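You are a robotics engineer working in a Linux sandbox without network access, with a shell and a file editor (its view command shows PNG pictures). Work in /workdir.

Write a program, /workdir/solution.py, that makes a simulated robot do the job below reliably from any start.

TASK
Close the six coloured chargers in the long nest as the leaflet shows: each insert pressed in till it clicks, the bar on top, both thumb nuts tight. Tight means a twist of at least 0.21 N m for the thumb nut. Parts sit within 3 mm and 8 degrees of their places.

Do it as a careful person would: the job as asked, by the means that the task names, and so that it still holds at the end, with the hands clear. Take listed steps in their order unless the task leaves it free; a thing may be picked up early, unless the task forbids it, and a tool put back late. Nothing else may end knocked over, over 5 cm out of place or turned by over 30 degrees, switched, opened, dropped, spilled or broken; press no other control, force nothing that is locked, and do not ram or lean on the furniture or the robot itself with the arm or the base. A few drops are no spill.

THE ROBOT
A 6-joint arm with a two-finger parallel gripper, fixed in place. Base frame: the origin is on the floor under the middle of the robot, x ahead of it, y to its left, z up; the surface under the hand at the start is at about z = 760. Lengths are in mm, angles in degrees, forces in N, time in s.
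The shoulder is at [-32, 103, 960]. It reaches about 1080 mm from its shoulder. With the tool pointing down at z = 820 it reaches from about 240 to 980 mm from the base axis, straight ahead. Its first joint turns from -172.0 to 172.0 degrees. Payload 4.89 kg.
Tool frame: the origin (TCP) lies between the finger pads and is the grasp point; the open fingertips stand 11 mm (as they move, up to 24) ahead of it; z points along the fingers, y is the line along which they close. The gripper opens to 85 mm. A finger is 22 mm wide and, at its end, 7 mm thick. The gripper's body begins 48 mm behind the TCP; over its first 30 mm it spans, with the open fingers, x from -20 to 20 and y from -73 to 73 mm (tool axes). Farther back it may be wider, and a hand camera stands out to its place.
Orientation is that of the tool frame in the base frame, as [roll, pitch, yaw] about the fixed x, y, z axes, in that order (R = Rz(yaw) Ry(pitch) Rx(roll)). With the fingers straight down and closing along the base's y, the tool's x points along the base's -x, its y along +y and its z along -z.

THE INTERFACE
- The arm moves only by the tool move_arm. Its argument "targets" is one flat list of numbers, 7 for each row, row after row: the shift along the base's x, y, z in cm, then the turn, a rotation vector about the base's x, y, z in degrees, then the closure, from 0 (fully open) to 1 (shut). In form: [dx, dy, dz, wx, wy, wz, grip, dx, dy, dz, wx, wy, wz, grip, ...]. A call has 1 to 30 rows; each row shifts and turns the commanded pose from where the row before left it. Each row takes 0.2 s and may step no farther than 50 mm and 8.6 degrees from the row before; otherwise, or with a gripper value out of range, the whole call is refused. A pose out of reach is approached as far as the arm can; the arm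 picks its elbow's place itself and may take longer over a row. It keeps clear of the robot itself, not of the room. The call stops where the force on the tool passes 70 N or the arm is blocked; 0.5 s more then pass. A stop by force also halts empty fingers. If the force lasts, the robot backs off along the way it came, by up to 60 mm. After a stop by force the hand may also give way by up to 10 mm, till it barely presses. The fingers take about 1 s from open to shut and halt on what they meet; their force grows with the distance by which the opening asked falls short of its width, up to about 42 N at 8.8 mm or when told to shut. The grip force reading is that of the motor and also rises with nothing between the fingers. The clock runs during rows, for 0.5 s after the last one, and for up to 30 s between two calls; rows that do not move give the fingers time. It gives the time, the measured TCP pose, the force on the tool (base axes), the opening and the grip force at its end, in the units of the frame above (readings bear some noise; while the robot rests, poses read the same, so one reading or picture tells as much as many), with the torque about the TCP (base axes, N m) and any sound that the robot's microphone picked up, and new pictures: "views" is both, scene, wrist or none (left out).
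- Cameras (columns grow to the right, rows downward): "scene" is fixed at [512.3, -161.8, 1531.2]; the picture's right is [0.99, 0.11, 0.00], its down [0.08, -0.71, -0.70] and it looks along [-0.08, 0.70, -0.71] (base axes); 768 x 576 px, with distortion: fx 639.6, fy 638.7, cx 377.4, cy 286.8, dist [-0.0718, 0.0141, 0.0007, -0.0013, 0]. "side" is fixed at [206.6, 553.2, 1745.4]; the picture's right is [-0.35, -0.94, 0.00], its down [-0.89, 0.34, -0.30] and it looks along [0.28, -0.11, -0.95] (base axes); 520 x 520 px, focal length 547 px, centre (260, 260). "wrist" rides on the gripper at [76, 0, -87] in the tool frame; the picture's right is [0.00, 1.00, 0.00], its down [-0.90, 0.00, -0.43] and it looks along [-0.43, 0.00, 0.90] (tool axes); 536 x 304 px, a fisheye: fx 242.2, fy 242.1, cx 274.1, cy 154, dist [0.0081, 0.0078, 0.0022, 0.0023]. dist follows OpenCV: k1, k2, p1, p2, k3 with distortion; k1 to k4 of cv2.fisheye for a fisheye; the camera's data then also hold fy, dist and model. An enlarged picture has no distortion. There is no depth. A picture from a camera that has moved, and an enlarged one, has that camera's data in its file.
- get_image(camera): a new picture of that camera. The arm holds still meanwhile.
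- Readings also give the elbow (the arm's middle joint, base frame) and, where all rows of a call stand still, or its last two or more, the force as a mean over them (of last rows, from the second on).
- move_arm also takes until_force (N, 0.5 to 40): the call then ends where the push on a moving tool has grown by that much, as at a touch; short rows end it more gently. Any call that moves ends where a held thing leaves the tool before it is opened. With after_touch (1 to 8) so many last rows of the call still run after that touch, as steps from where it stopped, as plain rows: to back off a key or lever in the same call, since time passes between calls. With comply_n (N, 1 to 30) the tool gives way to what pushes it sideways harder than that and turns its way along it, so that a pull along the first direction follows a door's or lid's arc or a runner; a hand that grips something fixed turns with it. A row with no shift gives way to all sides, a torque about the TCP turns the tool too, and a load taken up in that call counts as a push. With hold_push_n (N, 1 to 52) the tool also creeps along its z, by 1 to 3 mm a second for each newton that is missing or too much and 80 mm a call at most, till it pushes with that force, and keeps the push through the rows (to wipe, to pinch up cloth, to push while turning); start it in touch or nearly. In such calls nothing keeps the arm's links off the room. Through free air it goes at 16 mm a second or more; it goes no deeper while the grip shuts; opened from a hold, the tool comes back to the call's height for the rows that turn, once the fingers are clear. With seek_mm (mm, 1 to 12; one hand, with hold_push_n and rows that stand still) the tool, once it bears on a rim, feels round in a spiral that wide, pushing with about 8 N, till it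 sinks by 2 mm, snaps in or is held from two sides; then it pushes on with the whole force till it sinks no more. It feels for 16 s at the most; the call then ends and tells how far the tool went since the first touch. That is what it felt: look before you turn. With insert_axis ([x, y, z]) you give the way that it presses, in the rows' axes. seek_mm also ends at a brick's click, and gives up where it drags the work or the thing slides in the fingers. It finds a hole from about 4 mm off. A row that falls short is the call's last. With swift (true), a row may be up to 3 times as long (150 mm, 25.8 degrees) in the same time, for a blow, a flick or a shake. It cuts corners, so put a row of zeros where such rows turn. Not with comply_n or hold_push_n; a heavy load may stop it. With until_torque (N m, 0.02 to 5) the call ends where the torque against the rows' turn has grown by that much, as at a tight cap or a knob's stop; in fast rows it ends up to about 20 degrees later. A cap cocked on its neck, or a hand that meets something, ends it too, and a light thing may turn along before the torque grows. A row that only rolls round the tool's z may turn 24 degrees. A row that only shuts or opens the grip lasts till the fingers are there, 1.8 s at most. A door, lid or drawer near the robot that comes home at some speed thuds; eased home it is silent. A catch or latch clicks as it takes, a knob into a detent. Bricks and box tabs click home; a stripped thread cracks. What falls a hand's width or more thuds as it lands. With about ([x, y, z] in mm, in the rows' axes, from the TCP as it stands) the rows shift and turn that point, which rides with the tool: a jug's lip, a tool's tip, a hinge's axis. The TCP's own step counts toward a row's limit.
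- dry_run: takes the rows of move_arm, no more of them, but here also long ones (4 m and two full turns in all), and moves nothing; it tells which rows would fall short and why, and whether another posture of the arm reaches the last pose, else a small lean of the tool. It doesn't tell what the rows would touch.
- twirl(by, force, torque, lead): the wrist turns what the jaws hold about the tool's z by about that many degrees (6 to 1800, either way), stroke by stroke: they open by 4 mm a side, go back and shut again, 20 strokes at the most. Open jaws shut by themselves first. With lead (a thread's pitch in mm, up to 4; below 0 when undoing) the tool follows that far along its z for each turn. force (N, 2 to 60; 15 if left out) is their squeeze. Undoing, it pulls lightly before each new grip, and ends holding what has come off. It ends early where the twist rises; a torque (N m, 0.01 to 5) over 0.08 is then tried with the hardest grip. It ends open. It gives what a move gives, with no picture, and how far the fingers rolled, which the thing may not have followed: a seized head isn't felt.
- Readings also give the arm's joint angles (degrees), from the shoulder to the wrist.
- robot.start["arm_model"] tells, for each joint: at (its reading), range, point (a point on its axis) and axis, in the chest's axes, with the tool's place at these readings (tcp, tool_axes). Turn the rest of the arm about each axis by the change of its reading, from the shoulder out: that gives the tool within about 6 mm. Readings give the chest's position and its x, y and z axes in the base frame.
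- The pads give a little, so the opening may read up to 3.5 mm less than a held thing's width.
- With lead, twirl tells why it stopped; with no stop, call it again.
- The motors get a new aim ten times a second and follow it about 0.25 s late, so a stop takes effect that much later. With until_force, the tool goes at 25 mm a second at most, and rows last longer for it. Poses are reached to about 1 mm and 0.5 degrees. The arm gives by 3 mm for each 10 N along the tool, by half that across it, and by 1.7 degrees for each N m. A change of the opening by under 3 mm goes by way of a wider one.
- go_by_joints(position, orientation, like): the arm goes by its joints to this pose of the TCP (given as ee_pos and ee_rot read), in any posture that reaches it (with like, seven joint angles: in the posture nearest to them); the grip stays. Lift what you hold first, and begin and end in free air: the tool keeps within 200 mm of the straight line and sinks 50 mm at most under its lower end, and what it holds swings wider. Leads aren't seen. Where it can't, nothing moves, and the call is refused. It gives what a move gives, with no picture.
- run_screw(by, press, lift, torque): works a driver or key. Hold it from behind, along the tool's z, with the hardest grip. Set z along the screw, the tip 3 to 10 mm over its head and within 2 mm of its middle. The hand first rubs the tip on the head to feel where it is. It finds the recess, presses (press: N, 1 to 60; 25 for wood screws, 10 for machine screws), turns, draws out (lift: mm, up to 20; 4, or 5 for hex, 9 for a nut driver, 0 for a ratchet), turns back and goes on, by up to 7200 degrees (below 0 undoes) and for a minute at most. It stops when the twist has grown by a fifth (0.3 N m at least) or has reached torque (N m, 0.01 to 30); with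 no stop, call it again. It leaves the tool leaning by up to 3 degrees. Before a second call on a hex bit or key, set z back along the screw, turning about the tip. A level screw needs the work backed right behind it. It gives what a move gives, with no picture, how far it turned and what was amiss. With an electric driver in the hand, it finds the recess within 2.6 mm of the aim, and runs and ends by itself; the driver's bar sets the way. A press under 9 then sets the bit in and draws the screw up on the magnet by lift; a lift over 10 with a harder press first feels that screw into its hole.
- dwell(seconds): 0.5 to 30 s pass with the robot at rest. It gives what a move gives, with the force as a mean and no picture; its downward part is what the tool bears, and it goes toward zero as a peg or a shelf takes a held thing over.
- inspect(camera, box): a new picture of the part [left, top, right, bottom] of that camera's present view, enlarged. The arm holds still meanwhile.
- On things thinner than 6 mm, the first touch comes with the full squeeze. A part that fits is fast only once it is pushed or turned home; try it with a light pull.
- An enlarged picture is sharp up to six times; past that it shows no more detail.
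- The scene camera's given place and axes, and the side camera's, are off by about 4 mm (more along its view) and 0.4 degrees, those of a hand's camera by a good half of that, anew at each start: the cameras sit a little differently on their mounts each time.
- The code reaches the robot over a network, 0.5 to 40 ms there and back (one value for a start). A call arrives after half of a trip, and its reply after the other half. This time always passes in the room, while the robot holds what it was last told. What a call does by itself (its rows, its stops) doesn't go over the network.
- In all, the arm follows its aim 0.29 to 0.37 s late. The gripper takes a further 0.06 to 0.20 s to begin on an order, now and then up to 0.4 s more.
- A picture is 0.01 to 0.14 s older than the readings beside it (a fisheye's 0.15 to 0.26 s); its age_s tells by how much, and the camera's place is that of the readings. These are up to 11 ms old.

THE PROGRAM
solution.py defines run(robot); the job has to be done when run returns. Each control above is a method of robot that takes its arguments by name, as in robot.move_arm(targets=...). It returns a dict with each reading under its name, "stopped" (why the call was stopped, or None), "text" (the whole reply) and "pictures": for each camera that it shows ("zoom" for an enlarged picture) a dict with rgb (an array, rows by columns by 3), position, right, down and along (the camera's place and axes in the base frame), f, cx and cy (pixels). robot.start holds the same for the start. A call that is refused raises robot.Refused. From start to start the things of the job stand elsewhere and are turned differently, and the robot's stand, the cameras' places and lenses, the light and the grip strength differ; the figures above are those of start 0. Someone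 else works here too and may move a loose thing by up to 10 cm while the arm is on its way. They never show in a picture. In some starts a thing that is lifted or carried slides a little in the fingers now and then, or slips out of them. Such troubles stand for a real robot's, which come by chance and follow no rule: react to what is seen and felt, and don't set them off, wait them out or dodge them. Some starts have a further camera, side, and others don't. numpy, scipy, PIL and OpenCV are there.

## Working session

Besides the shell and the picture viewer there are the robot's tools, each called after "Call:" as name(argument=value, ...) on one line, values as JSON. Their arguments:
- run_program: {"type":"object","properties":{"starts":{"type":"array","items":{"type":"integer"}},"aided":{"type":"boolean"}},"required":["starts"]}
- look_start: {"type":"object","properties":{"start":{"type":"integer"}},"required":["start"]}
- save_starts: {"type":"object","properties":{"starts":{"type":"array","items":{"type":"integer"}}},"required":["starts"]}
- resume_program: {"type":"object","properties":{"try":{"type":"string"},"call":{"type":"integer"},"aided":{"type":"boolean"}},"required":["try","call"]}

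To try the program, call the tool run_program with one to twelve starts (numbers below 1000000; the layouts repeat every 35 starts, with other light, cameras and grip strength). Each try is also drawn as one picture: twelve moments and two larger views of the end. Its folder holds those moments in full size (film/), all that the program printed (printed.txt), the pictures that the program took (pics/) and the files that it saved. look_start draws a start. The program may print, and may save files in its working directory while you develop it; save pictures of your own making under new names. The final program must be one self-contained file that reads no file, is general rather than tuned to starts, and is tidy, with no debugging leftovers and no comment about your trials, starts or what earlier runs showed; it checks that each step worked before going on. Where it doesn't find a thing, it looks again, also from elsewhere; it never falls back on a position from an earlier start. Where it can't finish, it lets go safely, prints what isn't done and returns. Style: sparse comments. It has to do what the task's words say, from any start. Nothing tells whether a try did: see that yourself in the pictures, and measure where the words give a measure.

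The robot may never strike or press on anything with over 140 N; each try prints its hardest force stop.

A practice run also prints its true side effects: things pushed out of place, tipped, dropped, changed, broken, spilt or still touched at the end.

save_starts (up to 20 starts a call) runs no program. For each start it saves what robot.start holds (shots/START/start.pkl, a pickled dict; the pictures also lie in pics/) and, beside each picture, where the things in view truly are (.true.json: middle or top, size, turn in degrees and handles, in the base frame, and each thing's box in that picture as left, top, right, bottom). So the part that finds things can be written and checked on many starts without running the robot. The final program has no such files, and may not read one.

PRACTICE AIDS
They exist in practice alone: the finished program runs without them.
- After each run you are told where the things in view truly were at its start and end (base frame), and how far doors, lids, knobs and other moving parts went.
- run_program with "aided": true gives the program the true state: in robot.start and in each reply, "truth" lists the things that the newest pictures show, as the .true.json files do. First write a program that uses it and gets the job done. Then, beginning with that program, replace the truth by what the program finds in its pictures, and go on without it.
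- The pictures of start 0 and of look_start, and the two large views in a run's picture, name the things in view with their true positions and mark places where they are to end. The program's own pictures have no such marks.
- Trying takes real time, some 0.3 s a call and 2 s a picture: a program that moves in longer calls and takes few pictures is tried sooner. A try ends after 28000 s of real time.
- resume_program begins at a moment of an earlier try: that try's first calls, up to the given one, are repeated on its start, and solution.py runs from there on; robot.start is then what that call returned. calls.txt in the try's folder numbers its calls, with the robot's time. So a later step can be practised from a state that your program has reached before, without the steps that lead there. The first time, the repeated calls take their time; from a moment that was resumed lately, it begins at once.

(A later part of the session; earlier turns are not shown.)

```bash
cd /workdir; cat src/d_fit.py src/e_find.py src/f_space.py
```

```text
# ---------------------------------------------------------------- fitting shapes to pictures

PROFILE = np.linspace(-1, 1, 41)


def edge_strength(step, change):
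    """Steps of log colour, weighed against the expected change."""
    size = np.maximum(dot(step, change), 0.3 * norm(step))
    return size ** 2 / (size ** 2 + 0.2 ** 2)


def neighbours(thing, others):
    """The things that can stand in front of this one."""
    def radius(t):
        return norm(t.shape.corners - t.shape.middle).max()
    return [t for t in others if t is not thing and norm(t.middle - thing.middle) < radius(t) + radius(thing) + 25]


def trace(thing, view, others, reach):
    """The thing's visible edges, and the picture's edge strength across each, out to `reach` mm."""
    points, along, out, change = thing.shape.contours(apply(inv(thing.pose), place(view.camera)))
    points, along, out = apply(thing.pose, points), along @ thing.pose[:3, :3].T, out @ thing.pose[:3, :3].T
    seen = view.shows(points, others) & (norm(np.cross(along, unit(points - place(view.camera)))) > 0.25)
    if seen.sum() < 6:
        return None
    points, along, out, change = points[seen], along[seen], out[seen], change[seen]
    uv, scale = view.project(points), view.scale(points.mean(0))
    along = unit(view.project(points + 0.1 * along) - uv)
    across = along[:, ::-1] * [1, -1]
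    across *= np.where(dot(across, view.project(points + 0.1 * out) - uv) > 0, 1, -1)[:, None]
    step = reach * scale * (PROFILE[1] - PROFILE[0])
    span = max(1, int(round(1.8 / step)))
    offsets = step * np.arange(-(len(PROFILE) // 2) - span, len(PROFILE) // 2 + span + 1)
    line = uv[:, None] + offsets[:, None] * across[:, None]
    rgb = (view.colours(line + 0.8 * along[:, None]) + view.colours(line - 0.8 * along[:, None])) / 2
    slope = norm(ndimage.gaussian_filter1d(rgb, max(0.6, 0.7 / step), axis=1, order=1, mode='nearest')) + 1e-3
    crest = (slope / ndimage.maximum_filter1d(slope, 2 * span + 1, axis=1))[:, span:-span] ** 4
    logs = np.log(rgb + 10)
    return points, across / scale, crest * edge_strength(logs[:, :-2 * span] - logs[:, 2 * span:], change[:, None]), scale


def motions(points, basis):
    """How points move for small shifts (mm) and turns (degrees) of a frame."""
    axes = basis[:3, :3].T[:, None]
    return np.concatenate([np.broadcast_to(axes, (3, *points.shape)), np.radians(np.cross(axes, points - place(basis)))])


def best_sample(strength, weight, slopes, reach, spread, rounds=4, count=400):
    """A wide random search for the small motion that puts the most edges on edges."""
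    random = np.random.default_rng(0)
    rows, centre, width = np.arange(len(strength)), np.zeros(len(spread)), spread
    for blur in np.geomspace(3, 1, rounds):
        soft = np.pad(ndimage.gaussian_filter1d(ndimage.maximum_filter1d(strength, int(blur) | 1, axis=1), blur, axis=1)
                      * weight[:, None], ((0, 0), (1, 1)), mode='mean')
        tries = centre + width * random.standard_normal((count, len(spread)))
        tries[0] = centre
        index = np.clip((tries @ slopes.T / reach + 1) * (len(PROFILE) // 2) + 1.5, 0, len(PROFILE) + 1).astype(int)
        merit = soft[rows, index].sum(1) / weight.sum() - 0.002 * np.sum((tries / spread) ** 2, 1)
        best = tries[np.argsort(-merit)[:count // 25]]
        centre, width = best[:4].mean(0), 1.2 * best.std(0)
    return centre


def fit(thing, views, others=(), spread=(2, 2, 2, 3, 3, 3), basis=None, reaches=(4.0, 2.0), mount=None):
    """Moves the thing until its edges lie on those in the views; can also correct the camera's mount."""
    basis = frame(thing.middle) if basis is None else basis
    spread = np.r_[spread, [2.5, 2.5, 2.5, 0.3, 0.3, 0.3] if mount else []] + 1e-3
    others, moved = neighbours(thing, others), np.zeros(len(spread))
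    for level, reach in enumerate(reaches):
        strength, weight, slopes = [], [], []
        for view in views:
            traced = trace(thing, view, others, reach)
            if traced:
                points, across, values, scale = traced
                moves = motions(points, basis)
                if mount:
                    moves = np.r_[moves, -motions(points, view.camera) * (view.mount is mount)]
                slopes.append(dot(view.project(points + 0.1 * moves) - view.project(points), across).T / 0.1)
                strength.append(values)
                weight.append(np.full(len(points), min(scale, 5.0)))
        if not strength:
            break
        strength, weight, slopes = np.concatenate(strength), np.concatenate(weight), np.concatenate(slopes)
        change = best_sample(strength, weight, slopes, reach, spread) if level == 0 else np.zeros(len(spread))
        for width in reach * np.geomspace(0.2, 0.1, 6):
            gap = reach * PROFILE - (slopes @ change)[:, None]
            pull = strength ** 2 * np.exp(-0.5 * (gap / width) ** 2)
            trust = 0.1 * weight ** 2 * pull.max(1)
            target = (pull * gap).sum(1) / (pull.sum(1) + 1e-6)
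            change += np.linalg.solve(slopes.T @ (trust[:, None] * slopes) + np.diag(spread ** -2.0),
                                      slopes.T @ (trust * target) - (moved + change) / spread ** 2)
        moved += change
        thing.pose = basis @ frame(change[:3], change[3:6]) @ inv(basis) @ thing.pose
        if mount:
            mount.error = mount.error @ frame(change[6:9], change[9:])
    return thing


def agreement(thing, views, others=()):
    """Shares of the thing's visible edges and colours that the views bear out."""
    others = neighbours(thing, others)
    edges, tones = np.zeros(2), np.zeros((len(TONES), 2))
    for view in views:
        scale = view.scale(thing.middle)
        traced = trace(thing, view, others, 2 * (0.25 + 0.9 / scale))
        if not traced:
            continue
        edges += scale * np.array([traced[2][:, np.abs(PROFILE) <= 0.5].max(1).sum(), len(traced[2])])
        points, tone = thing.shape.faces(apply(inv(thing.pose), place(view.camera)))
        points = apply(thing.pose, points)
        seen = view.shows(points, others)
        if seen.any():
            alike = likeness(view.colours(view.project(points[seen])[None])[0])[np.arange(seen.sum()), tone[seen]]
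            np.add.at(tones, tone[seen], scale * np.c_[alike, np.ones(len(alike))])
    weight = np.sqrt(tones[:, 1])
    return edges[0] / (edges[1] + 10), weight @ (tones[:, 0] / (tones[:, 1] + 1e-6)) / (weight.sum() + 1e-6)


def rating(thing, views, others=()):
    edges, colours = agreement(thing, views, others)
    return edges * colours


class Plan:
    """A picture redrawn as seen from above on a level plane, for matching top views of shapes."""

    def __init__(self, view, centre, half, cell):
        self.view, self.centre, self.cell = view, centre, cell
        self.count = int(half / cell)
        steps = cell * np.arange(-self.count, self.count + 1)
        points = centre + lifted(grid(steps, steps), 0)
        size = (len(steps), len(steps))
        blur = 0.4 * cell * view.scale(centre)
        uv = view.project(points).reshape(*size, 2).astype(np.float32)
        rgb = cv2.remap(cv2.GaussianBlur(view.rgb, (0, 0), blur), uv[..., 0], uv[..., 1], cv2.INTER_LINEAR,
                        borderMode=cv2.BORDER_REPLICATE).astype(np.float32)
        coarse = points.reshape(*size, 3)[4::8, 4::8]
        free = view.shows(coarse.reshape(-1, 3)) | ~view.holds(coarse.reshape(-1, 3))
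        self.valid = view.holds(points).reshape(size) & (cv2.resize(np.uint8(free.reshape(coarse.shape[:2])), size) > 0)
        self.tones = likeness(rgb)
        self.slopes = np.stack(np.gradient(np.log(rgb + 10), axis=(0, 1))) * 2.5
        self.layers = {}

    def layer(self, key):
        if key not in self.layers:
            if isinstance(key, int):
                values = self.tones[..., key]
            else:
                turn = np.radians(22.5 * key[0])
                inwards = -(np.cos(turn) * self.slopes[0] + np.sin(turn) * self.slopes[1]) @ np.float32(key[1:])
                sideways = (np.sin(turn) * self.slopes[0] - np.cos(turn) * self.slopes[1]) @ np.float32(key[1:])
                size = np.maximum(inwards - 1.5 * np.abs(sideways), 0) ** 2
                values = cv2.dilate(np.float32(size / (size + 0.15 ** 2)), np.ones((3, 3), np.uint8))
            values = np.pad(np.where(self.valid, values * 100, 20).astype(np.uint16), 80, constant_values=20)
            self.layers[key] = [[values[i::2, j::2].copy() for j in (0, 1)] for i in (0, 1)]
        return self.layers[key]

    def tally(self, points, keys):
        total = np.zeros((self.count, self.count), np.uint16)
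        for (i, j), key in zip(np.rint(points[:, :2] / self.cell).astype(int) + 80, keys):
            total += self.layer(key)[i % 2][j % 2][i // 2:i // 2 + self.count, j // 2:j // 2 + self.count]
        return total / np.float32(100 * len(points))

    def matches(self, shape, rest, yaws, count, least):
        """Likely poses of a shape that rests as given, with its top in this plane."""
        eye = apply(inv(rest), 1e4 * UP)
        (points, _, out, change), (spots, tone) = shape.contours(eye), shape.faces(eye)
        top = apply(rest, shape.corners)[:, 2].max()
        middle = np.r_[apply(rest, shape.middle)[:2], top]
        some, few = slice(None, None, len(points) // 60 + 1), slice(None, None, len(spots) // 30 + 1)
        best, best_yaw = np.zeros((2, self.count, self.count), np.float32)
        for yaw in yaws:
            T = rot('z', yaw) @ frame(-middle) @ rest
            sectors = np.rint(heading(out[some] @ T[:3, :3].T) / 22.5).astype(int) % 16
            score = self.tally(apply(T, points[some]), [(s, *c) for s, c in zip(sectors, change[some].round(2))])
            score *= self.tally(apply(T, spots[few]), tone[few].tolist())
            best_yaw[score > best] = yaw
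            best = np.maximum(best, score)
        peaks = np.argwhere((best == ndimage.maximum_filter(best, 7)) & (best > least))
        peaks = sorted(map(tuple, peaks), key=lambda p: -best[p])[:count]
        return [(best[p], frame(self.centre + self.cell * np.r_[2 * np.array(p) - self.count, 0])
                 @ rot('z', best_yaw[p]) @ frame(-middle) @ rest) for p in peaks]


def best_fit(shape, poses, views, others, spread, reaches=(4.0, 2.0), enough=1.0):
    """Fits from each starting pose until one is good enough: (rating, thing)."""
    best = (-1.0, None)
    for pose in poses:
        thing = fit(Thing(shape, pose), views, others, spread, reaches=reaches)
        if shape is INSERT:
            thing = max((thing, Thing(shape, thing.pose @ rot('z', 180))), key=lambda t: rating(t, views, others))
        best = max(best, (rating(thing, views, others), thing), key=lambda found: found[0])
        if best[0] > enough:
            break
    return best
# ---------------------------------------------------------------- finding things

HALF_TURN, FULL_TURN = np.arange(0, 180, 10), np.arange(0, 360, 10)
UPRIGHT = np.eye(4)


def ways_to_rest(shape):
    """Attitude, yaws to try, and the height of the top over the bench for a part on bench, tray or nest."""
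    if shape is INSERT:
        return [(UPRIGHT, HALF_TURN, (38, 49, 68))] + [(rot('x', turn), FULL_TURN, (16.5, 44.5, 57.5)) for turn in (87, -87)]
    if shape is NUT:
        return [(UPRIGHT, [0], (16, 42, 57))]
    return [(UPRIGHT, HALF_TURN, (57, 62, 65)), (rot('x', 90), FULL_TURN, (20.4, 48.4, 61.4))]


def on_level(view, point, z):
    eye = place(view.camera)
    return eye + (point - eye) * (z - eye[2]) / (point[2] - eye[2])


def aimed_at(view, z):
    camera = view.camera
    return on_level(view, apply(camera, np.r_[(view.size / 2 - view.centre) / view.focal, 1]), z)


def covers(thing, point, margin=0.0):
    local, corners = apply(inv(thing.pose), point)[..., :2], thing.shape.corners[:, :2]
    return np.all((local > corners.min(0) - margin) & (local < corners.max(0) + margin), -1)


def find_large(shape, height, views, half, others=()):
    """The best match for the tray, the nest or the bar, with its rating."""
    cell = 2.5 if shape is BAR else 3.5
    yaws = np.arange(0, 360 if shape is TRAY else 180, 2.5)
    found = []
    for view in views:
        plan = Plan(view, aimed_at(view, height), half, cell)
        for _, pose in plan.matches(shape, UPRIGHT, yaws, 3, 0.1):
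            thing = fit(Thing(shape, pose), [view], others, (6, 6, 0, 0, 0, 1.5), reaches=(14, 7))
            found.append((rating(thing, [view], others), thing))
    return max(found, key=lambda f: f[0], default=(0.0, None))


def find_bar(views, bench, others):
    """The bar, as a list of at most one (rating, thing)."""
    guess = find_large(BAR, bench + TRAY_HEIGHT + 10, views, 220)[1]
    if not guess:
        return []
    levels = [bench + 12, bench + TRAY_HEIGHT + 11, bench + NEST_HEIGHT + 12]
    slid = [raised(guess.pose, z - guess.pose[2, 3]) for z in levels]
    guess = best_fit(BAR, slid, views, others, (4, 4, 4, 1, 2, 2), (14, 5))[1]
    slid = sorted(guess.pose @ shift(span(150, 3)), key=lambda pose: -rating(Thing(BAR, pose), views, others))
    return [best_fit(BAR, slid[:2], views, others, (2, 2, 2, 1, 0.5, 1))]


def sticker_seen(nest, views):
    """How yellow the middle of the nest's -y wall looks, along all of the sticker's length."""
    points = apply(nest, grid(span(34, 2), [-35], [-12, -21.5]))
    shares = [likeness(view.colours(view.project(points)[None])[0])[:, TONES.index('yellow')] * view.shows(points)
              for view in views if apply(inv(nest), place(view.camera))[1] < -70]
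    return np.median(np.max(shares, 0)) if shares else 0.0


def fit_leaflet(leaflet, views, spread, reaches):
    """Fits the paper's outline, with the printed lines closed over."""
    views = [copy.copy(view) for view in views]
    for view in views:
        view.rgb = cv2.morphologyEx(view.rgb, cv2.MORPH_CLOSE, np.ones((5, 5), np.uint8))
    return fit(leaflet, views, (), (spread, spread, 0, 1, 0, spread / 6), leaflet.pose @ rot('x', -60), reaches)


def better_flip(thing, views, others):
    turned = Thing(thing.shape, thing.pose @ rot('z', 180))
    return max((thing, turned), key=lambda t: rating(t, views, others))


def find_parts(shapes, views, bench, tray, nest, others):
    """Candidates for the loose parts, best first, as (rating, thing)."""
    guesses = []
    for view in views:
        half = 0.55 * view.size[0] / view.scale(aimed_at(view, bench))
        plans = [Plan(view, aimed_at(view, bench + height), half, 1.0) for height in (17, 48)]
        for shape in shapes:
            for rest, yaws, tops in ways_to_rest(shape):
                plan = plans[rest is UPRIGHT]
                for score, pose in plan.matches(shape, rest, yaws, 8 if rest is UPRIGHT else 4, 0.3):
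                    top = np.r_[apply(pose, shape.middle)[:2], plan.centre[2]]
                    for support, height in enumerate(tops):
                        at = on_level(view, top, bench + height)
                        if support == (2 if covers(nest, at, -3) else 1 if covers(tray, at, -6) else 0):
                            guesses.append((score, Thing(shape, frame(at - top) @ pose)))
    found, tried = [], []
    for _, thing in sorted(guesses, key=lambda g: -g[0]):
        if any(t.shape is thing.shape and norm(t.middle - thing.middle) < 7
               and (thing.shape is NUT or angle(axis(t.pose, 'z'), axis(thing.pose, 'z')) < 25) for t in tried):
            continue
        tried.append(Thing(thing.shape, thing.pose))
        near = [view for view in views if view.holds(thing.middle, -10)]
        standing = thing.shape is INSERT and axis(thing.pose, 'z')[2] > 0.5
        tilt = 12 if standing else 3
        fit(thing, near, others, (2, 2, 2, tilt, tilt, 0 if thing.shape is NUT else 4), frame(place(thing.pose)) if standing
            else None, (5, 3))
        if standing:
            thing = better_flip(thing, near, others)
        found.append((rating(thing, near, others), thing))
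    kept = []
    for score, thing in sorted(found, key=lambda f: -f[0]):
        if score > 0.25 and all(norm(thing.middle - t.middle) > 17 for _, t in kept):
            kept.append((score, thing))
    return kept
# ---------------------------------------------------------------- free space

class Relief:
    """Heights over the bench, in cells of 1 mm, of all that the arm has to keep clear of."""
    SIZE = 1040

    def __init__(self, origin, heights=None):
        self.origin, self.grown = origin, {}
        self.heights = np.zeros((self.SIZE, self.SIZE), np.int16) if heights is None else heights.astype(np.int16)

    def plus(self, things):
        relief = Relief(self.origin, self.heights)
        for thing in things:
            corners = thing.corners[:, :2] - self.origin[:2]
            low, high = np.clip([corners.min(0), corners.max(0) + 2], 0, self.SIZE).astype(int)
            window = relief.heights[low[0]:high[0], low[1]:high[1]]
            cells = grid(*map(np.arange, low, high)).astype(np.float32)
            for planes in thing.shape.blocks:
                planes = np.float32(planes @ inv(thing.pose) @ frame(self.origin))
                slope = np.where(np.abs(planes[:, 2]) < 1e-4, np.float32(1e-4), planes[:, 2])
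                levels = -(planes[:, :2] @ cells.T + planes[:, 3:]) / slope[:, None]
                top, bottom = levels[slope > 0].min(0), levels[slope < 0].max(0)
                window[:] = np.maximum(window, np.where(top > bottom, np.clip(top + 0.5, 0, 999), 0).reshape(window.shape))
        return relief

    def minus(self, thing, margin):
        """Without the low clutter that was this thing."""
        near = cv2.dilate(Relief(self.origin).plus([thing]).heights, np.ones((2 * margin + 1,) * 2, np.uint8)) > 0
        return Relief(self.origin, np.where(near & (self.heights < 50), 0, self.heights))

    def under(self, points, margin=0):
        """The height of the highest thing within the margin of each point."""
        if margin not in self.grown:
            square = int(0.42 * margin)
            heights = cv2.dilate(self.heights, np.ones((2 * square + 1,) * 2, np.uint8))
            self.grown[margin] = cv2.dilate(heights, cv2.getStructuringElement(cv2.MORPH_CROSS, (3, 3)),
                                            iterations=margin - square)
        cells = np.clip(points[..., :2] - self.origin[:2] + 0.5, 0, self.SIZE - 1).astype(np.int32)
        return self.grown[margin][cells[..., 0], cells[..., 1]]

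    def overlap(self, points, margin=0, over=0.0):
        """How far each set of points has to rise to be clear."""
        heights = self.under(points, margin)
        return (heights + over * (heights > 0) + self.origin[2] - points[..., 2]).max(-1)


def ground_seen(view, things, bench):
    """For each pixel, the height down to which its ray is free; 255 where it meets something unknown."""
    logs = np.log(cv2.GaussianBlur(view.rgb, (0, 0), 1.0).astype(np.float32) + 10)
    green = logs[..., 1] - logs[..., 0] - 0.5 * np.maximum(logs[..., 2] - logs[..., 1], 0)
    busy = norm(np.concatenate(np.gradient(logs, axis=(0, 1)), -1)) > 0.13
    strange = cv2.morphologyEx(np.uint8((green < 0.17) | busy), cv2.MORPH_CLOSE, np.ones((7, 7), np.uint8))
    ground = 255 * strange
    for thing in things:
        if np.all(apply(inv(view.camera), thing.corners)[:, 2] > 20):
            hull = cv2.convexHull(np.int32(view.project(thing.corners)))
            top = 0 if thing.shape is LEAFLET else int(np.clip(thing.corners[:, 2].max() - bench, 0, 254))
            cv2.polylines(cv2.fillConvexPoly(ground, hull, top), [hull], True, top, 11)
    return ground


def clutter(origin, views, things, step=4):
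    """The relief of the other things on the bench: what no view shows to be empty."""
    cells = np.arange(0, Relief.SIZE, step) + step // 2
    floor = origin + lifted(grid(cells, cells), 0)
    grounds = [ground_seen(view, things, origin[2]) for view in views]
    heights = np.zeros(len(floor), np.uint8)
    for level in range(4, 45, 6):
        left, met = np.arange(len(floor)), np.zeros(len(floor), bool)
        for view, ground in zip(views, grounds):
            points = floor[left] + level * UP
            seen = view.shows(points)
            u, v = view.project(points[seen]).astype(int).T
            met[left[seen]] |= ground[v, u] == 255
            seen[seen] = ground[v, u] < level
            left = left[~seen]
        heights[left[met[left]]] = level + 3
    for thing in things:
        if thing.shape in (TRAY, NEST):
            heights[covers(thing, floor, 14)] = 0
    heights = ndimage.grey_opening(heights.reshape(len(cells), -1), 2)
    return Relief(origin, np.kron(heights, np.ones((step, step), np.uint8))[:Relief.SIZE, :Relief.SIZE])
```

```bash
cd /workdir; cat src/g_grasp.py src/h_cell.py
```

```text
# ---------------------------------------------------------------- grasps

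X, Y = np.eye(3)[:2]
LEANS = np.arange(-16.5, 17, 1.5)
HOVER, RELEASE = 28.0, 6.5


def box_points(low, high, pitch):
    points = grid(*(np.linspace(a, b, int(np.ceil((b - a) / pitch)) + 1) for a, b in zip(low, high)))
    return points[np.any((points == low) | (points == high), 1)]


def finger_points(opening):
    back = np.arange(6, 39, 4)
    points = np.r_[grid([-9, -4.5, 0, 4.5, 9], [0, 3.5, 7], [0]), grid([-11, 11], [0, 7], [3, *back]),
                   grid([-9, 0, 9], [13], back), box_points((-14, 1, 38), (14, 27, 60), 9.5)]
    points = points * [1, 1, -1] + [0, opening / 2, tip_ahead(opening)]
    return np.r_[points, points * [1, -1, 1]]


HAND_POINTS = np.concatenate([box_points((-20, -72, -95), (20, 72, -55), 21), box_points((65, -16, -115), (97, 16, -84), 17),
                              box_points((-55, -25, -121), (-33, 25, -85), 19)]
                             + [lifted(rounded(86, 86, 43, facets=4), z) for z in range(-85, -190, -20)])


def near_hand(relief, arm, poses):
    """A price for how near the gripper's body and the wrist come to things; infinite for a touch."""
    points, cost = apply(poses, HAND_POINTS), np.zeros(len(poses))
    for margin, over, price in ((10, 3, np.inf), (18, 10, 12)):
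        cost[relief.overlap(points, margin) > -over] += price
    cost[relief.overlap(arm.wrist(place(poses), axis(poses, 'z'))[0], 65) > -75] = np.inf
    return cost


def near_fingers(relief, poses, opening):
    points, cost = apply(poses, finger_points(opening)), np.zeros(len(poses))
    for margin, over, price in ((1, -0.4, np.inf), (2, 0.8, 25), (4, 2, 8)):
        cost[relief.overlap(points, margin) > -over] += price
    return cost


def backed_off(pose, distance):
    """The pose moved up as steeply as the fingers' planes allow."""
    closing = axis(pose, 'y')
    return frame(distance * unit(UP - closing[..., 2:] * closing)) @ pose


class Sides:
    """Two opposite sides of a shape to grip it by, with the tool's pitches, depths and offsets there."""

    def __init__(self, closing, contact, width, pitches, depths, offsets=(0,), price=0.0, exact=True):
        self.closing, self.contact, self.width, self.exact = closing, np.array(contact, float), width, exact
        flip, pitch, self.depth, offset = grid([0, 180], pitches, depths, offsets).T
        approach = -UP if abs(closing[2]) < 0.5 else Y
        square = frame(contact)
        square[:3, :3] = np.stack([np.cross(closing, approach), closing, approach], 1)
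        self.tools = square @ rot('y', pitch) @ rot('z', flip) @ shift(offset, 0, self.depth - tip_ahead(width))
        self.prices = price + 2.5 * np.abs(self.depth - depths[0]) + np.abs(offset)

    def picks(self, part, relief, arm, leans):
        """Cost, tool in the part's frame, tool pose, opening and lean of each grasp that can take the part."""
        index, lean = grid(np.arange(len(self.tools)), leans).T
        index = index.astype(int)
        tools = self.tools[index]
        poses = part.pose @ about(self.contact, lean[:, None] * axis(tools, 'x')) @ tools
        tilt = angle(axis(poses, 'z'), -UP)
        cost = self.prices[index] + 0.3 * tilt + 4 * np.abs(lean) + 10 * ~arm.reaches(poses, 10)
        keep = (tilt < 62) & (np.abs(axis(poses, 'y')[:, 2]) < 0.55) & arm.reaches(poses)
        keep &= self.depth[index] - self.width / 2 * np.sin(np.radians(np.abs(lean))) > 1.9
        keep[keep] = relief.overlap(apply(poses[keep], finger_points(self.width)), 1) < 0.4
        keep = np.flatnonzero(keep)[np.argsort(cost[keep])[:1500]]
        poses, openings = poses[keep], self.width + np.array([12, 8.5, 5.5])
        room = np.array([near_fingers(relief, poses, opening) + 5 * k for k, opening in enumerate(openings)])
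        cost = cost[keep] + room.min(0) + near_hand(relief, arm, poses)
        opening, free = openings[room.argmin(0)], np.isfinite(cost)
        free &= relief.overlap(apply(backed_off(poses, HOVER), finger_points(openings[1])), 1) < 0
        return [column[free] for column in (cost, tools[keep], poses, opening, lean[keep])]

    def landing(self, poses, relief, arm, leeway):
        """A price for letting go at these tool poses, where the fingers may stop short by the leeway."""
        short = relief.overlap(apply(poses, finger_points(self.width + 3)))
        poses = raised(poses, np.maximum(short, 0))
        tilt = angle(axis(poses, 'z'), -UP)
        free = (short < leeway + 0.4) & (tilt < 62) & arm.reaches(poses) & arm.reaches(raised(poses, 50))
        cost = np.where(free, 0.3 * tilt + np.maximum(short, 0), np.inf)
        cost[free] += near_hand(relief, arm, poses[free])
        return cost


def span(limit, step):
    return np.arange(-limit, limit + step / 2, step)


CASING_SIDES = [Sides(Y, (0, 0, -5), 20.4, span(40, 5), (8, 5, 3)),
                Sides(X, (0, 0, -7), 37.5, span(90, 5), (7, 5.5, 4), span(5, 2.5), 15),
                Sides(UP, (0, 0, -28.5), 57.0, np.arange(0, 360, 10), (7, 5), span(3, 3), 30, exact=False)]
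SIDES = {INSERT: [Sides(Y, (0, 0, -1.5), 16.0, span(35, 5), (5.5, 4, 2.5), span(5, 5)),
                  Sides(X, (0, 0, -1.5), 37.0, span(120, 5), (6, 5, 4), span(6, 3), 15),
                  Sides(X, (0, 0, -19), 29.6, np.r_[span(40, 10) - 90, span(40, 10) + 90], (5, 3, 2), exact=False),
                  Sides(UP, (0, 0, -19), 39.0, np.arange(0, 360, 10), (5, 3, 2), span(12, 3), 20, exact=False)],
         NUT: [Sides(axis(rot('z', yaw), 'x'), (0, 0, -4), 29.7, span(30, 5), (6, 4)) for yaw in range(0, 180, 30)],
         BAR: [Sides(Y, (0, 0, 0), 26.0, [0], (8.5, 7, 6, 5.5, 5, 4.5), span(20, 20))],
         **{shape: CASING_SIDES for shape in CASINGS.values()}}


class Grasp:
    def __init__(self, sides, cost, tool, pose, opening, lean):
        self.sides, self.cost, self.tool, self.pose, self.opening, self.lean = sides, cost, tool, pose, opening, lean

    def held(self, part, tool):
        """The part's pose in the hand once the pads have centred and squared it."""
        hold = inv(tool) @ part.pose
        contact, closing = apply(hold, self.sides.contact), hold[:3, :3] @ self.sides.closing
        return shift(y=-contact[1]) @ about(contact, np.degrees(np.cross(closing, Y * np.sign(closing[1])))) @ hold


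def direct_grasp(part, places, relief, arm, failed=()):
    """The best grasp that both takes the part and puts it in one of the places: (grasp, index of the place)."""
    leeway = 15 if part.shape is INSERT else 0
    for leans in ([0], LEANS[np.abs(LEANS) <= 6]):
        plans = []
        for sides in (sides for sides in SIDES[part.shape] if sides.exact and failed.count(sides) < 2):
            cost, tools, *rest = sides.picks(part, relief, arm, leans)
            for index, target in enumerate(places if len(cost) else []):
                total = cost + sides.landing(target @ tools, relief, arm, leeway) + 30 * failed.count(sides)
                best = total.argmin()
                plans.append((Grasp(sides, total[best], tools[best], *(column[best] for column in rest)), index))
        plan = min(plans, key=lambda p: p[0].cost, default=None)
        if plan and np.isfinite(plan[0].cost):
            return plan
    return None


def any_grasp(part, relief, arm, failed):
    for leans in ([0], LEANS):
        grasps = []
        for sides in SIDES[part.shape]:
            columns = sides.picks(part, relief, arm, leans)
            if len(columns[0]):
                grasps.append(Grasp(sides, *(column[columns[0].argmin()] for column in columns)))
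        if grasps:
            return min(grasps, key=lambda grasp: grasp.cost + 60 * failed.count(grasp.sides))
    return None
# ---------------------------------------------------------------- looking

TILES = [(-200, -170), (-200, 70), (10, 70), (220, 70), (220, -170), (10, -170)]
OUTER_TILES = [(-110, -330), (-370, -260), (-370, -20), (330, -60), (330, -260), (110, -330)]
SURE = 0.42


class Cell:
    """What is known of the bench, and the ways to look at it."""

    def __init__(self, robot):
        self.robot, self.arm = robot, Arm(robot)
        self.mount = Mount()
        self.lens = View(robot.start['pictures']['wrist'], Mount())
        self.eye = inv(self.arm.pose) @ self.lens.given
        self.bench = BENCH
        self.tray = self.nest = self.leaflet = self.ground = self.held = None
        self.loose, self.fitted = [], {}

    def things(self, without=None):
        known = [self.tray, self.nest, self.leaflet, *self.loose, *self.fitted.values()]
        return [thing for thing in known if thing and thing is not without and thing.score > SURE]

    def relief(self, without=None):
        return self.ground.plus([thing for thing in self.things(without) if thing is not self.leaflet])

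    def walled(self, relief):
        return relief.plus([self.leaflet, Thing(SCREW_MACHINE, self.tray.pose)])

    def travel(self, goal, rest=0):
        """Goes up, over and down, and carries no higher than it must; raises if the arm is stopped."""
        arm, relief = self.arm, self.ground and self.relief()
        points = np.r_[HAND_POINTS, finger_points(arm.opening), finger_points(MAX_OPENING * (1 - arm.closure))]
        if self.held:
            points = np.r_[points, apply(self.held.pose, box_points(*self.held.shape.bounds, 10))]
        for height in range(110 if self.held else 180, 360, 12):
            over = [arm.eased(raised(T, max(0.0, self.bench + height - T[2, 3]))) for T in (arm.aim, goal)]
            way = apply(np.array(over[:1] + arm.path(*over, step=12)), points)
            if not relief or (relief.overlap(way, 14).max() < -12 and way[..., 2].min() > self.bench + 75):
                break
        stopped = arm.move(*over, goal, rest=rest)
        if stopped:
            raise Trouble(stopped)

    def zoom(self, point, half):
        local = apply(inv(self.arm.pose @ self.eye), point)
        reach = np.clip(self.lens.focal[0] * np.arctan(half / norm(local)), 45, self.lens.size[1] / 2 - 1)
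        middle = np.clip(self.lens.pixels(local), reach, self.lens.size - reach)
        reply = self.robot.inspect(camera='wrist', box=[int(v) for v in (*(middle - reach), *(middle + reach))])
        note(truth=reply.get('truth'))
        return View(reply['pictures']['zoom'], self.mount, self.arm.pose, self.arm.opening)

    def look(self, point, half, distance, toward=UP, subject=None):
        """A picture round the point, from as near to the given direction as reach and clear sight allow."""
        arm, focal, middle = self.arm, self.lens.focal[0], self.lens.centre[1]
        reach = max(45, focal * np.arctan(half / distance))
        rows = np.linspace(reach + 1, max(reach + 1, 172 - reach), 2)
        a, b, roll, row, scale = grid(span(1.2, 0.15), span(1.2, 0.15), span(165, 30), rows, [1, 1.25, 1.5]).T
        back = unit(unit(toward) + np.c_[a, b, 0 * a])
        pitch = angle(axis(self.eye, 'z'), UP) - np.degrees((middle - row) / focal)
        poses = arm.pose_at(point + back * distance * scale[:, None], -back, roll) @ rot('y', pitch) @ frame(-place(self.eye))
        cost = (3 * angle(back, toward) + 200 * scale + angle(axis(poses, 'z'), -UP)
                + np.abs(arm.posture(poses)[1] - arm.posture(arm.aim)[1]) / 6)
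        outline = apply(poses, np.r_[lifted(np.zeros((5, 2)), [20, -40, -100, -170, -240]), [place(self.eye)]])
        free = arm.reaches(poses, 10) & (outline[..., 2].min(1) > self.bench + (120 if self.ground else 300))
        if self.ground:
            relief = self.relief(subject)
            free &= relief.overlap(np.hstack([outline, arm.wrist(place(poses), axis(poses, 'z'))[0] - 60 * UP]), 85) < -15
            if subject:
                cost += 100 * (relief.overlap(point + back[:, None] * np.arange(10, 100, 4)[:, None], 6) > 0)
        if not free.any():
            return None
        self.travel(poses[np.where(free, cost, np.inf).argmin()], rest=2)
        return self.zoom(point, half)

    def looks(self, *wishes):
        return [view for view in (self.look(*wish) for wish in wishes) if view]

    def find_fixtures(self):
        """Finds the tray, the nest and the leaflet from high above."""
        scene = View(self.robot.start['pictures']['scene'], Mount())
        aim, guess = aimed_at(scene, BENCH), find_large(TRAY, BENCH + TRAY_HEIGHT, [scene], 550)[1]
        centres = [guess.middle + 60 * unit(self.arm.base - guess.middle) * [1, 1, 0]] if guess else []
        centres += [aim + offset for offset in ((0, 0, 0), (250, 0, 0), (0, 250, 0), (-250, 0, 0), (0, -250, 0))]
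        views, tray, nest = [], (0.0, None), (0.0, None)
        for centre in centres:
            for view in self.looks((centre, 320, 480)):
                views.append(view)
                tray = max(tray, find_large(TRAY, BENCH + TRAY_HEIGHT, [view], 350), key=lambda found: found[0])
                nest = max(nest, find_large(NEST, BENCH + NEST_HEIGHT, [view], 350), key=lambda found: found[0])
                note('fixtures', tray[0], nest[0], views=[view], things=[tray[1], nest[1]])
            if tray[0] > 0.33 and nest[0] > 0.6:
                break
        else:
            raise Trouble('the nest or the tray was not found')
        self.tray, self.nest = tray[1], nest[1]
        foot = self.tray.pose @ shift(45, 160, 1.5 - TRAY_HEIGHT)
        self.leaflet = fit_leaflet(Thing(LEAFLET, foot @ rot('x', 60)), views, 12, (25, 10, 4))
        self.ground = self.walled(Relief(np.r_[place(self.tray.pose)[:2] - Relief.SIZE / 2, self.bench]))
        return views

    def measure_nest(self, overviews):
        """Fits the nest closely, with the hand camera's mount, and turns it so that its sticker is at -y."""
        nest = self.nest
        views = self.looks(*((apply(nest.pose, 70 * along * X), 110, 270, UP + 0.5 * across * axis(nest.pose, 'y'))
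                             for along, across in ((-1, -1), (-1, 1), (1, 1), (1, -1))))
        fit(nest, views + overviews, (), (3, 3, 2, 0.2, 0.2, 1), reaches=(6, 3, 1.5, 1.5), mount=self.mount)
        sides = [sticker_seen(nest.pose @ rot('z', turn), views) for turn in (0, 180)]
        note('nest', place(nest.pose), rating(nest, views), sides, place(self.mount.error), views=views, things=[nest])
        if rating(nest, views) < 0.5 or max(sides) < 2 * min(sides) + 0.1:
            raise Trouble('the front of the nest was not made out')
        nest.pose = flat(*place(nest.pose), heading(axis(nest.pose, 'x')) + 180 * np.argmax(sides))
        self.bench = self.ground.origin[2] = nest.pose[2, 3] - NEST_HEIGHT

    def survey(self, shapes, wide=False):
        """Looks over the bench for the loose parts and for what else stands there."""
        self.arm.ask(MAX_OPENING)
        views = self.looks(*((apply(self.tray.pose, np.r_[tile, -TRAY_HEIGHT]), 175, 420)
                             for tile in TILES + OUTER_TILES * wide))
        fit(self.tray, views, self.things(), (3, 3, 1, 0, 0, 1))
        fit_leaflet(self.leaflet, views, 4, (10, 4, 2))
        self.loose = []
        found = find_parts([shape for shape in shapes if shape is not BAR], views, self.bench, self.tray, self.nest,
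                           self.things())
        found += find_bar(views, self.bench, self.things()) if BAR in shapes else []
        for score, part in found:
            part.score = score
            x, y, _ = apply(inv(self.tray.pose), part.middle)
            if abs(x) < 400 and y < 175 and not any(thing.shape is part.shape and norm(thing.middle - part.middle) < 15
                                                    for thing in self.things()):
                self.loose.append(part)
        self.ground = self.walled(clutter(self.ground.origin, views, self.things()))
        note('survey', [(t.shape.name, round(t.score, 2), apply(inv(self.tray.pose), t.middle).round()) for t in self.loose],
             views=views, things=self.things())

    def study(self, part):
        """Fits a part closely from two sides; returns the views, or nothing if the part is not there."""
        across, unsure = unit(np.cross(axis(part.pose, 'x'), UP)), part.score <= SURE
        if part.shape is BAR:
            views = self.looks(*((apply(part.pose, 120 * side * X), 70, 250, UP + 0.3 * side * across) for side in (1, -1)))
        else:
            views = self.looks(*((part.middle, 45, 240, UP + 0.5 * side * across, part) for side in (1, -1)))
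        turns = [(0, 0, 0)] + [size * way for size in (18, -18, 38, -38) for way in np.eye(3)] * (part.shape is not BAR)
        part.score, thing = best_fit(part.shape, part.pose @ about((0, 0, 0), turns), views, self.things(part),
                                     (2, 2, 2, 1, 0.5, 1) if part.shape is BAR else (2, 2, 2, 6, 6, 5), (5, 2.5, 1.3), 0.62)
        note('study', part.shape.name, part.score, thing.middle, angle(axis(thing.pose, 'z'), UP), views=views, things=[thing])
        if part.score < SURE:
            return []
        part.pose = thing.pose
        if unsure:
            self.ground = self.ground.minus(part, 8)
        return views
```

```bash
cd /workdir; cat src/i_job.py; cat dev/build.py; ls dev; ls
```

```text
# ---------------------------------------------------------------- the job

SEARCH = [(0, 0), (0, 0), (1.5, 0), (-1.5, 0), (0, 1.5), (0, -1.5), (2, 2), (-2, -2), (2, -2), (-2, 2)]
SLIDES = [(0, 0, 0)] + [(x, z, pitch) for pitch in (0, 15, -15, 30, -30) for x, z in ((3, 3), (-3, 3))]
TWIST, PITCH = 0.3, 1.25


class Seat:
    """A place in the nest: how high above it a part enters, and how high it may end."""

    def __init__(self, name, shape, x, z, entry, allowance):
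        self.name, self.shape, self.x, self.z, self.entry, self.allowance = name, shape, x, z, entry, allowance


STEPS = [[Seat(f'{colour} casing {k + 1}', CASINGS[colour], POCKETS[k], 24, 33, 3.5) for k, colour in enumerate(ORDER)],
         [Seat(f'insert {k + 1}', INSERT, x, 27, 37, 21) for k, x in enumerate(POCKETS)],
         [Seat('bar', BAR, 0, 40, 24, 3.5)],
         [Seat(f'thumb nut {k + 1}', NUT, x, 62.5, 6, 2.8) for k, x in enumerate((-STUD, STUD))]]


class Job(Cell):
    def __init__(self, robot):
        super().__init__(robot)
        self.failures = []

    def failed(self, part):
        """The sides by which the part could not be taken where it is; None for a look that did not bear it out."""
        return [sides for spot, sides in self.failures if norm(spot - part.middle) < 12]

    def open_seats(self):
        return [seat for step in STEPS for seat in step if seat not in self.fitted]

    def targets(self, seat):
        """The poses in which a part is right in its seat."""
        pose = self.nest.pose @ shift(seat.x, 0, seat.z)
        if seat.shape is INSERT:
            casing = self.fitted[STEPS[0][STEPS[1].index(seat)]].pose
            skew = (heading(axis(casing, 'x')) - heading(axis(pose, 'x'))) % 180
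            return [flat(*place(casing)[:2], pose[2, 3], heading(axis(pose, 'x')) + skew)]
        turns = {BAR: (0, 180), NUT: range(0, 360, 60)}.get(seat.shape, (90, -90))
        return [pose @ rot('z', turn) for turn in turns]

    def sits(self, part, seat):
        for target in self.targets(seat):
            error = inv(target) @ part.pose
            if (norm(place(error)[:2]) < 3.5 and -9 < error[2, 3] < 6
                    and (angle(axis(error, 'z'), UP) if part.shape is NUT else norm(turn_of(error))) < 9):
                return True
        return False

    def pick(self, part, grasp, views):
        """Takes the part after a last look at it, and lifts it clear."""
        arm, others = self.arm, self.things(part)
        self.failures.append((part.middle, grasp.sides))
        arm.ask(grasp.opening)
        self.travel(arm.eased(backed_off(grasp.pose, HOVER)), rest=2)
        view = self.zoom(part.middle, 80 if part.shape is BAR else 36)
        before = part.pose
        fit(part, views + [view], others, (1, 1, 1, 1, 1, 1), reaches=(2.5, 1.3))
        note('last look', rating(part, [view], others), place(part.pose) - place(before), views=[view], things=[part])
        if rating(part, [view], others) < 0.3:
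            raise Trouble(f'the {part.shape.name} is no longer there')
        goal = frame(apply(part.pose, grasp.sides.contact) - apply(before, grasp.sides.contact)) @ grasp.pose
        if arm.feel(arm.eased(backed_off(goal, HOVER - 9)), 5) or arm.feel(goal, 5, 4):
            if arm.pose[2, 3] > goal[2, 3] + 2.5:
                raise Trouble(f'the fingers met something above the {part.shape.name}')
            arm.move(raised(arm.aim, 0.6))
        arm.grip(0)
        if abs(arm.opening - grasp.sides.width) > (2.5 if grasp.sides.exact else 4.5):
            arm.grip(grasp.opening)
            raise Trouble(f'the {part.shape.name} was not gripped')
        self.failures.pop()
        self.loose.remove(part)
        self.held = Thing(part.shape, grasp.held(part, arm.pose))
        note('gripped', place(arm.pose) - place(goal), arm.opening)
        stopped = arm.move(arm.eased(backed_off(arm.aim, HOVER)), step=14)
        if stopped:
            raise Trouble(stopped)

    def measure_hold(self, grasp):
        """Corrects the part's pose in the hand from a picture, as it may have slid."""
        arm, shape, contact = self.arm, self.held.shape, grasp.sides.contact
        if abs(arm.opening - grasp.sides.width) > 4.5:
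            raise Trouble(f'the {shape.name} has slipped')
        expected = arm.pose @ self.held.pose
        view = self.zoom(apply(expected, shape.middle / 2), 70 if shape is BAR else 38)
        basis = arm.pose @ frame(apply(self.held.pose, contact))
        spread = (0, 0.2, 2, 0.5, 1, 0.3) if shape is BAR else (2, 0.3, 2, 1.5 + abs(grasp.lean), 4, 1.5)
        found = []
        for x, z, pitch in SLIDES:
            start = basis @ shift(x, 0, z) @ rot('y', pitch) @ inv(basis) @ expected
            thing = fit(Thing(shape, start), [view], (), spread, basis, (4, 2, 1.2))
            slide = inv(basis) @ thing.pose @ inv(expected) @ basis
            found.append((rating(thing, [view]) - 0.006 * norm(place(slide)) - 0.002 * norm(turn_of(slide)), thing))
            if found[-1][0] > 0.65:
                break
        score, thing = max(found, key=lambda f: f[0])
        note('hold', score, len(found), place(inv(basis) @ thing.pose @ inv(expected) @ basis),
             turn_of(inv(basis) @ thing.pose @ inv(expected) @ basis), views=[view], things=[thing])
        if score > 0.3:
            self.held.pose = inv(arm.pose) @ thing.pose

    def let_go(self, opening):
        self.arm.grip(opening)
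        self.held = None
        self.arm.move(self.arm.eased(backed_off(self.arm.aim, 40)), step=20)

    def put(self, grasp, seat, target):
        """Lowers the held part into its seat, trying beside it where it catches."""
        arm, above = self.arm, seat.entry + 11
        self.travel(raised(target @ inv(self.held.pose), above), rest=2)
        for dx, dy in SEARCH:
            self.measure_hold(grasp)
            if seat.shape is NUT:
                target = frame(place(target)) @ rot('z', heading(axis(arm.pose @ self.held.pose, 'x')))
            goal = target @ shift(dx, dy) @ inv(self.held.pose)
            if not np.isfinite(grasp.sides.landing(goal[None], self.relief(), arm, seat.allowance + 3)[0]):
                raise Trouble(f'the {seat.shape.name} has turned in the fingers')
            arm.move(raised(goal, above))
            arm.feel(raised(goal, seat.entry + 2), 3, 2)
            bottom = raised(goal, -3)
            for force in (3, 8):
                arm.feel(bottom, force)
                height = (arm.pose @ self.held.pose)[2, 3] - target[2, 3]
                note('lowered', (dx, dy), force, height, (place(arm.pose) - place(goal))[:2])
                if not seat.allowance < height < seat.entry - 5:
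                    break
            if abs(arm.opening - grasp.sides.width) > 4.5:
                raise Trouble(f'the {seat.shape.name} has slipped')
            if height < seat.allowance:
                return self.let_go(grasp.sides.width + RELEASE)
            arm.move(raised(goal, above), step=15, rest=2)
        raise Trouble(f'the {seat.name} does not go in')

    def parking_places(self, part, relief):
        """Poses, in the part's present attitude, on clear ground between the fixtures; roomiest first."""
        tray, front = self.tray.pose, apply(inv(self.tray.pose), self.nest.corners)[:, 1].min()
        lowest = np.r_[part.middle[:2], part.corners[:, 2].min()]
        if part.shape is BAR:
            spots = apply(tray, grid([0], span(60, 6), [0]))
            skew = (heading(axis(tray, 'x')) - heading(axis(part.pose, 'x')) + 90) % 180 - 90
            poses = frame(spots) @ rot('z', skew) @ frame(-lowest) @ part.pose
            outline = apply(poses, grid(span(160, 8), span(13, 13), [0]))
            return poses[relief.under(outline, 8).max(1) < TRAY_HEIGHT + 3]
        spots = apply(tray, grid(span(270, 10), np.arange(front - 20, -100, 10), [0]))
        spots[:, 2] = self.bench
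        room = sum(relief.under(spots, margin) == 0 for margin in (45, 55, 70, 90))
        order = np.argsort(0.002 * norm(spots - part.middle) - room)
        spots = spots[order][room[order] > 0][:120:20]
        poses = [frame(spot) @ rot('z', heading(self.arm.base - spot) - heading(axis(part.pose, 'z')) + turn)
                 @ frame(-lowest) @ part.pose for spot in spots for turn in (35, -35, 75, -75)]
        return np.reshape(poses, (-1, 4, 4))

    def set_down(self, pose):
        """Rests the held part at the pose, by touch, and lets go."""
        arm, shape = self.arm, self.held.shape
        goal, opening = pose @ inv(self.held.pose), self.arm.opening
        self.travel(arm.eased(raised(goal, 25)))
        if not arm.feel(raised(goal, -12), 3):
            raise Trouble('there is no ground to set the part on')
        part = Thing(shape, arm.pose @ self.held.pose)
        self.let_go(opening + 10)
        self.loose.append(part)

    def park(self, part, places, views, relief):
        """Moves a part that can't go straight to its seat to where it can be taken better."""
        grasp = any_grasp(part, relief, self.arm, self.failed(part))
        for pose in self.parking_places(part, relief) if grasp else []:
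            tool = raised(pose @ inv(part.pose) @ grasp.pose, 1)[None]
            if (self.arm.reaches(tool)[0] and np.isfinite(near_hand(relief, self.arm, tool)[0])
                    and direct_grasp(Thing(part.shape, pose), places, relief, self.arm)):
                note('park', SIDES[part.shape].index(grasp.sides), grasp.cost, grasp.lean, grasp.opening, place(pose))
                self.pick(part, grasp, views)
                self.held.pose = inv(grasp.pose) @ part.pose
                self.set_down(pose)
                return True
        return False

    def fingertips_at(self, point, opening):
        """The tool straight down with its fingertips at the point, closing along the nest."""
        poses = flat(*point, heading(axis(self.nest.pose, 'x')) + np.array([90, -90])) @ TOOL_DOWN
        return poses[np.abs(self.arm.posture(poses)[1]).argmin()] @ shift(z=-tip_ahead(opening))

    def press(self, seat):
        arm = self.arm
        goal = self.fingertips_at(place(self.targets(seat)[0]), 0)
        arm.ask(0)
        self.travel(raised(goal, 24), rest=3)
        for force in (15, 25, 36):
            arm.feel(raised(goal, -16), force)
            height = arm.pose[2, 3] - goal[2, 3]
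            note('pressed', force, height, arm.sounds)
            arm.move(raised(goal, 30))
            if height < 3 and (force > 30 or any('snap' in sound or 'click' in sound for sound in arm.sounds)):
                return
        raise Trouble(f'the {seat.name} does not click in')

    def tighten(self, seat, height):
        """Runs the nut down until the twist is reached; `height` is that of its top over the nest."""
        arm = self.arm
        goal = self.fingertips_at(apply(self.nest.pose, np.array([seat.x, 0, height - 9.5])), 30)
        arm.ask(44)
        self.travel(raised(goal, 20))
        if arm.feel(raised(goal, 12), 6) or arm.feel(goal, 6):
            raise Trouble(f'the fingers met the {seat.name}')
        for _ in range(5):
            reply = arm.read(self.robot.twirl(by=1500, force=15, torque=TWIST, lead=PITCH))
            arm.reset_aim()
            arm.ask(max(arm.opening, 44))
            top = arm.pose[2, 3] - goal[2, 3] + height
            note('twirl', top, reply['text'])
            if reply['stopped']:
                break
        arm.move(raised(arm.aim, 40))
        if 'torque' not in (reply['stopped'] or ''):
            raise Trouble(f'the {seat.name} is not tight')

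    def confirm(self):
        """Looks at the nest; forgets what is not in its seat."""
        views = self.looks((apply(self.nest.pose, 25 * UP), 170 if len(self.fitted) > 12 else 125, 300))
        fit(self.nest, views, self.things(), (1, 1, 0, 0, 0, 0.3))
        missing = []
        for seat, thing in self.fitted.items():
            if not any(self.fitted[other].pose[2, 3] > thing.pose[2, 3] + 1 and covers(self.fitted[other], thing.middle)
                       and other.shape is not NUT for other in self.fitted):
                fit(thing, views, self.things(), (1.5, 1.5, 0, 0, 0, 0 if thing.shape is NUT else 2), reaches=(4, 2))
                thing.score = rating(thing, views, self.things())
                if thing.score < 0.3 or not self.sits(thing, seat):
                    missing.append(seat)
        note('confirm', rating(self.nest, views, self.things()),
             [(s.name, round(t.score, 2), place(inv(self.nest.pose @ shift(s.x, 0, s.z)) @ t.pose)) for s, t in self.fitted.items()],
             views=views, things=[self.nest, *self.fitted.values()])
        for seat in missing:
            del self.fitted[seat]
        if missing:
            raise Trouble(f'the {missing[0].name} is not in its seat')

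    def finish(self, seat, pose):
        if seat.shape is INSERT:
            self.press(seat)
        elif seat.shape is NUT:
            self.tighten(seat, pose[2, 3] - self.nest.pose[2, 3])
            pose = shift(z=self.nest.pose[2, 3] + 56 - pose[2, 3]) @ pose
        self.fitted[seat] = Thing(seat.shape, pose)
        self.confirm()

    def advance(self, seats):
        """Brings one part into one of the seats, or nearer to it."""
        parts = [part for part in self.loose if any(seat.shape is part.shape for seat in seats)]
        parts.sort(key=lambda part: len(self.failed(part)) - part.score)
        stuck = []
        for part in parts:
            likely = part.score > SURE
            views = self.study(part)
            if not views:
                self.loose.remove(part)
                self.failures.append((part.middle, None))
                if likely:
                    raise Trouble(f'the {part.shape.name} is not where it was seen')
                continue
            choices = [(seat, target) for seat in seats if seat.shape is part.shape for target in self.targets(seat)]
            for seat, target in choices:
                if self.sits(part, seat):
                    self.loose.remove(part)
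                    return self.finish(seat, target)
            choices = [(seat, target) for seat, target in choices
                       if all(other is part or other.score <= SURE or norm(other.middle - place(target)) > 32
                              for other in self.loose)]
            if self.bring(part, choices, views, self.relief(part)):
                return None
            stuck.append((part, choices, views))
        for part, choices, views in stuck:
            if self.bring(part, choices, views, self.walled(Relief(self.ground.origin)).plus(self.things(part))):
                return None
        raise Trouble(f'no {seats[0].shape.name} was found that can be taken')

    def bring(self, part, choices, views, relief):
        places = [target for _, target in choices]
        plan = direct_grasp(part, places, relief, self.arm, self.failed(part))
        if not plan:
            return self.park(part, places, views, relief)
        grasp, (seat, target) = plan[0], choices[plan[1]]
        note('direct', seat.name, SIDES[part.shape].index(grasp.sides), grasp.cost, angle(axis(grasp.pose, 'z'), -UP), grasp.lean, grasp.opening)
        self.arm.sounds.clear()
        self.pick(part, grasp, views)
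        self.put(grasp, seat, target)
        self.finish(seat, target)
        return True

    def free_hand(self):
        """Rises, and sets down whatever is still in the fingers."""
        arm = self.arm
        arm.move(arm.eased(backed_off(arm.aim, 30)), step=15)
        if self.held and arm.opening > 4:
            part = Thing(self.held.shape, arm.pose @ self.held.pose)
            for pose in self.parking_places(part, self.relief()):
                if arm.reaches(pose @ inv(self.held.pose)):
                    return self.set_down(pose)
        self.held = None
        return arm.move(arm.eased(raised(arm.aim, max(0.0, self.bench + 190 - arm.aim[2, 3]))))

    def run(self):
        self.measure_nest(self.find_fixtures())
        troubles, progress, lost = 0, 0, True
        for _ in range(90):
            seats = next(filter(None, ([seat for seat in step if seat not in self.fitted] for step in STEPS)), None)
            if not seats or troubles > 7:
                break
            try:
                if lost:
                    if troubles:
                        self.free_hand()
                    self.survey({seat.shape for seat in self.open_seats()}, wide=troubles > 1)
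                    lost = False
                self.advance(seats)
                if len(self.fitted) > progress:
                    troubles, progress = 0, len(self.fitted)
            except Trouble as trouble:
                print('Looking again:', trouble)
                note('TROUBLE', trouble)
                troubles, lost = troubles + 1, True


def run(robot):
    job = Job(robot)
    try:
        job.run()
    except Trouble as trouble:
        print('Stopped:', trouble)
    job.free_hand()
    left = [seat.name for seat in job.open_seats()]
    print('Not done: ' + ', '.join(left) if left else 'Done: six chargers closed and clamped.')
import ast, glob, sys
files = sorted(glob.glob('/workdir/src/*.py'))
parts = [open(f).read().strip('\n') + '\n' for f in files]
if sys.argv[1:] == ['final']:
    text = '\n\n'.join(parts); lines = text.split('\n'); drop = set()
    for node in ast.walk(ast.parse(text)):
        if isinstance(node, ast.Expr) and isinstance(node.value, ast.Call) and getattr(node.value.func, 'id', '') == 'note':
            drop |= set(range(node.lineno - 1, node.end_lineno))
    text = '\n'.join(l for k, l in enumerate(lines) if k not in drop)
else:
    parts.insert(1, open('/workdir/dev/note.py').read())
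    text = '\n\n'.join(parts + [open(f'/workdir/dev/{n}.py').read() for n in sys.argv[1:]])
compile(text, 'solution.py', 'exec'); open('/workdir/solution.py', 'w').write(text); print(len(text.split('\n')), 'lines')
base.py
build.py
devhead.py
e1.py
e10.py
e11.py
e12.py
e2.py
e3.py
e4.py
e5.py
e6.py
e7.py
e8.py
e9.py
ev.sh
layouts.pkl
lib.py
mont.py
note.py
show.py
vis0.py
dev
pics
runs
shots
solution.py
src
start0
```

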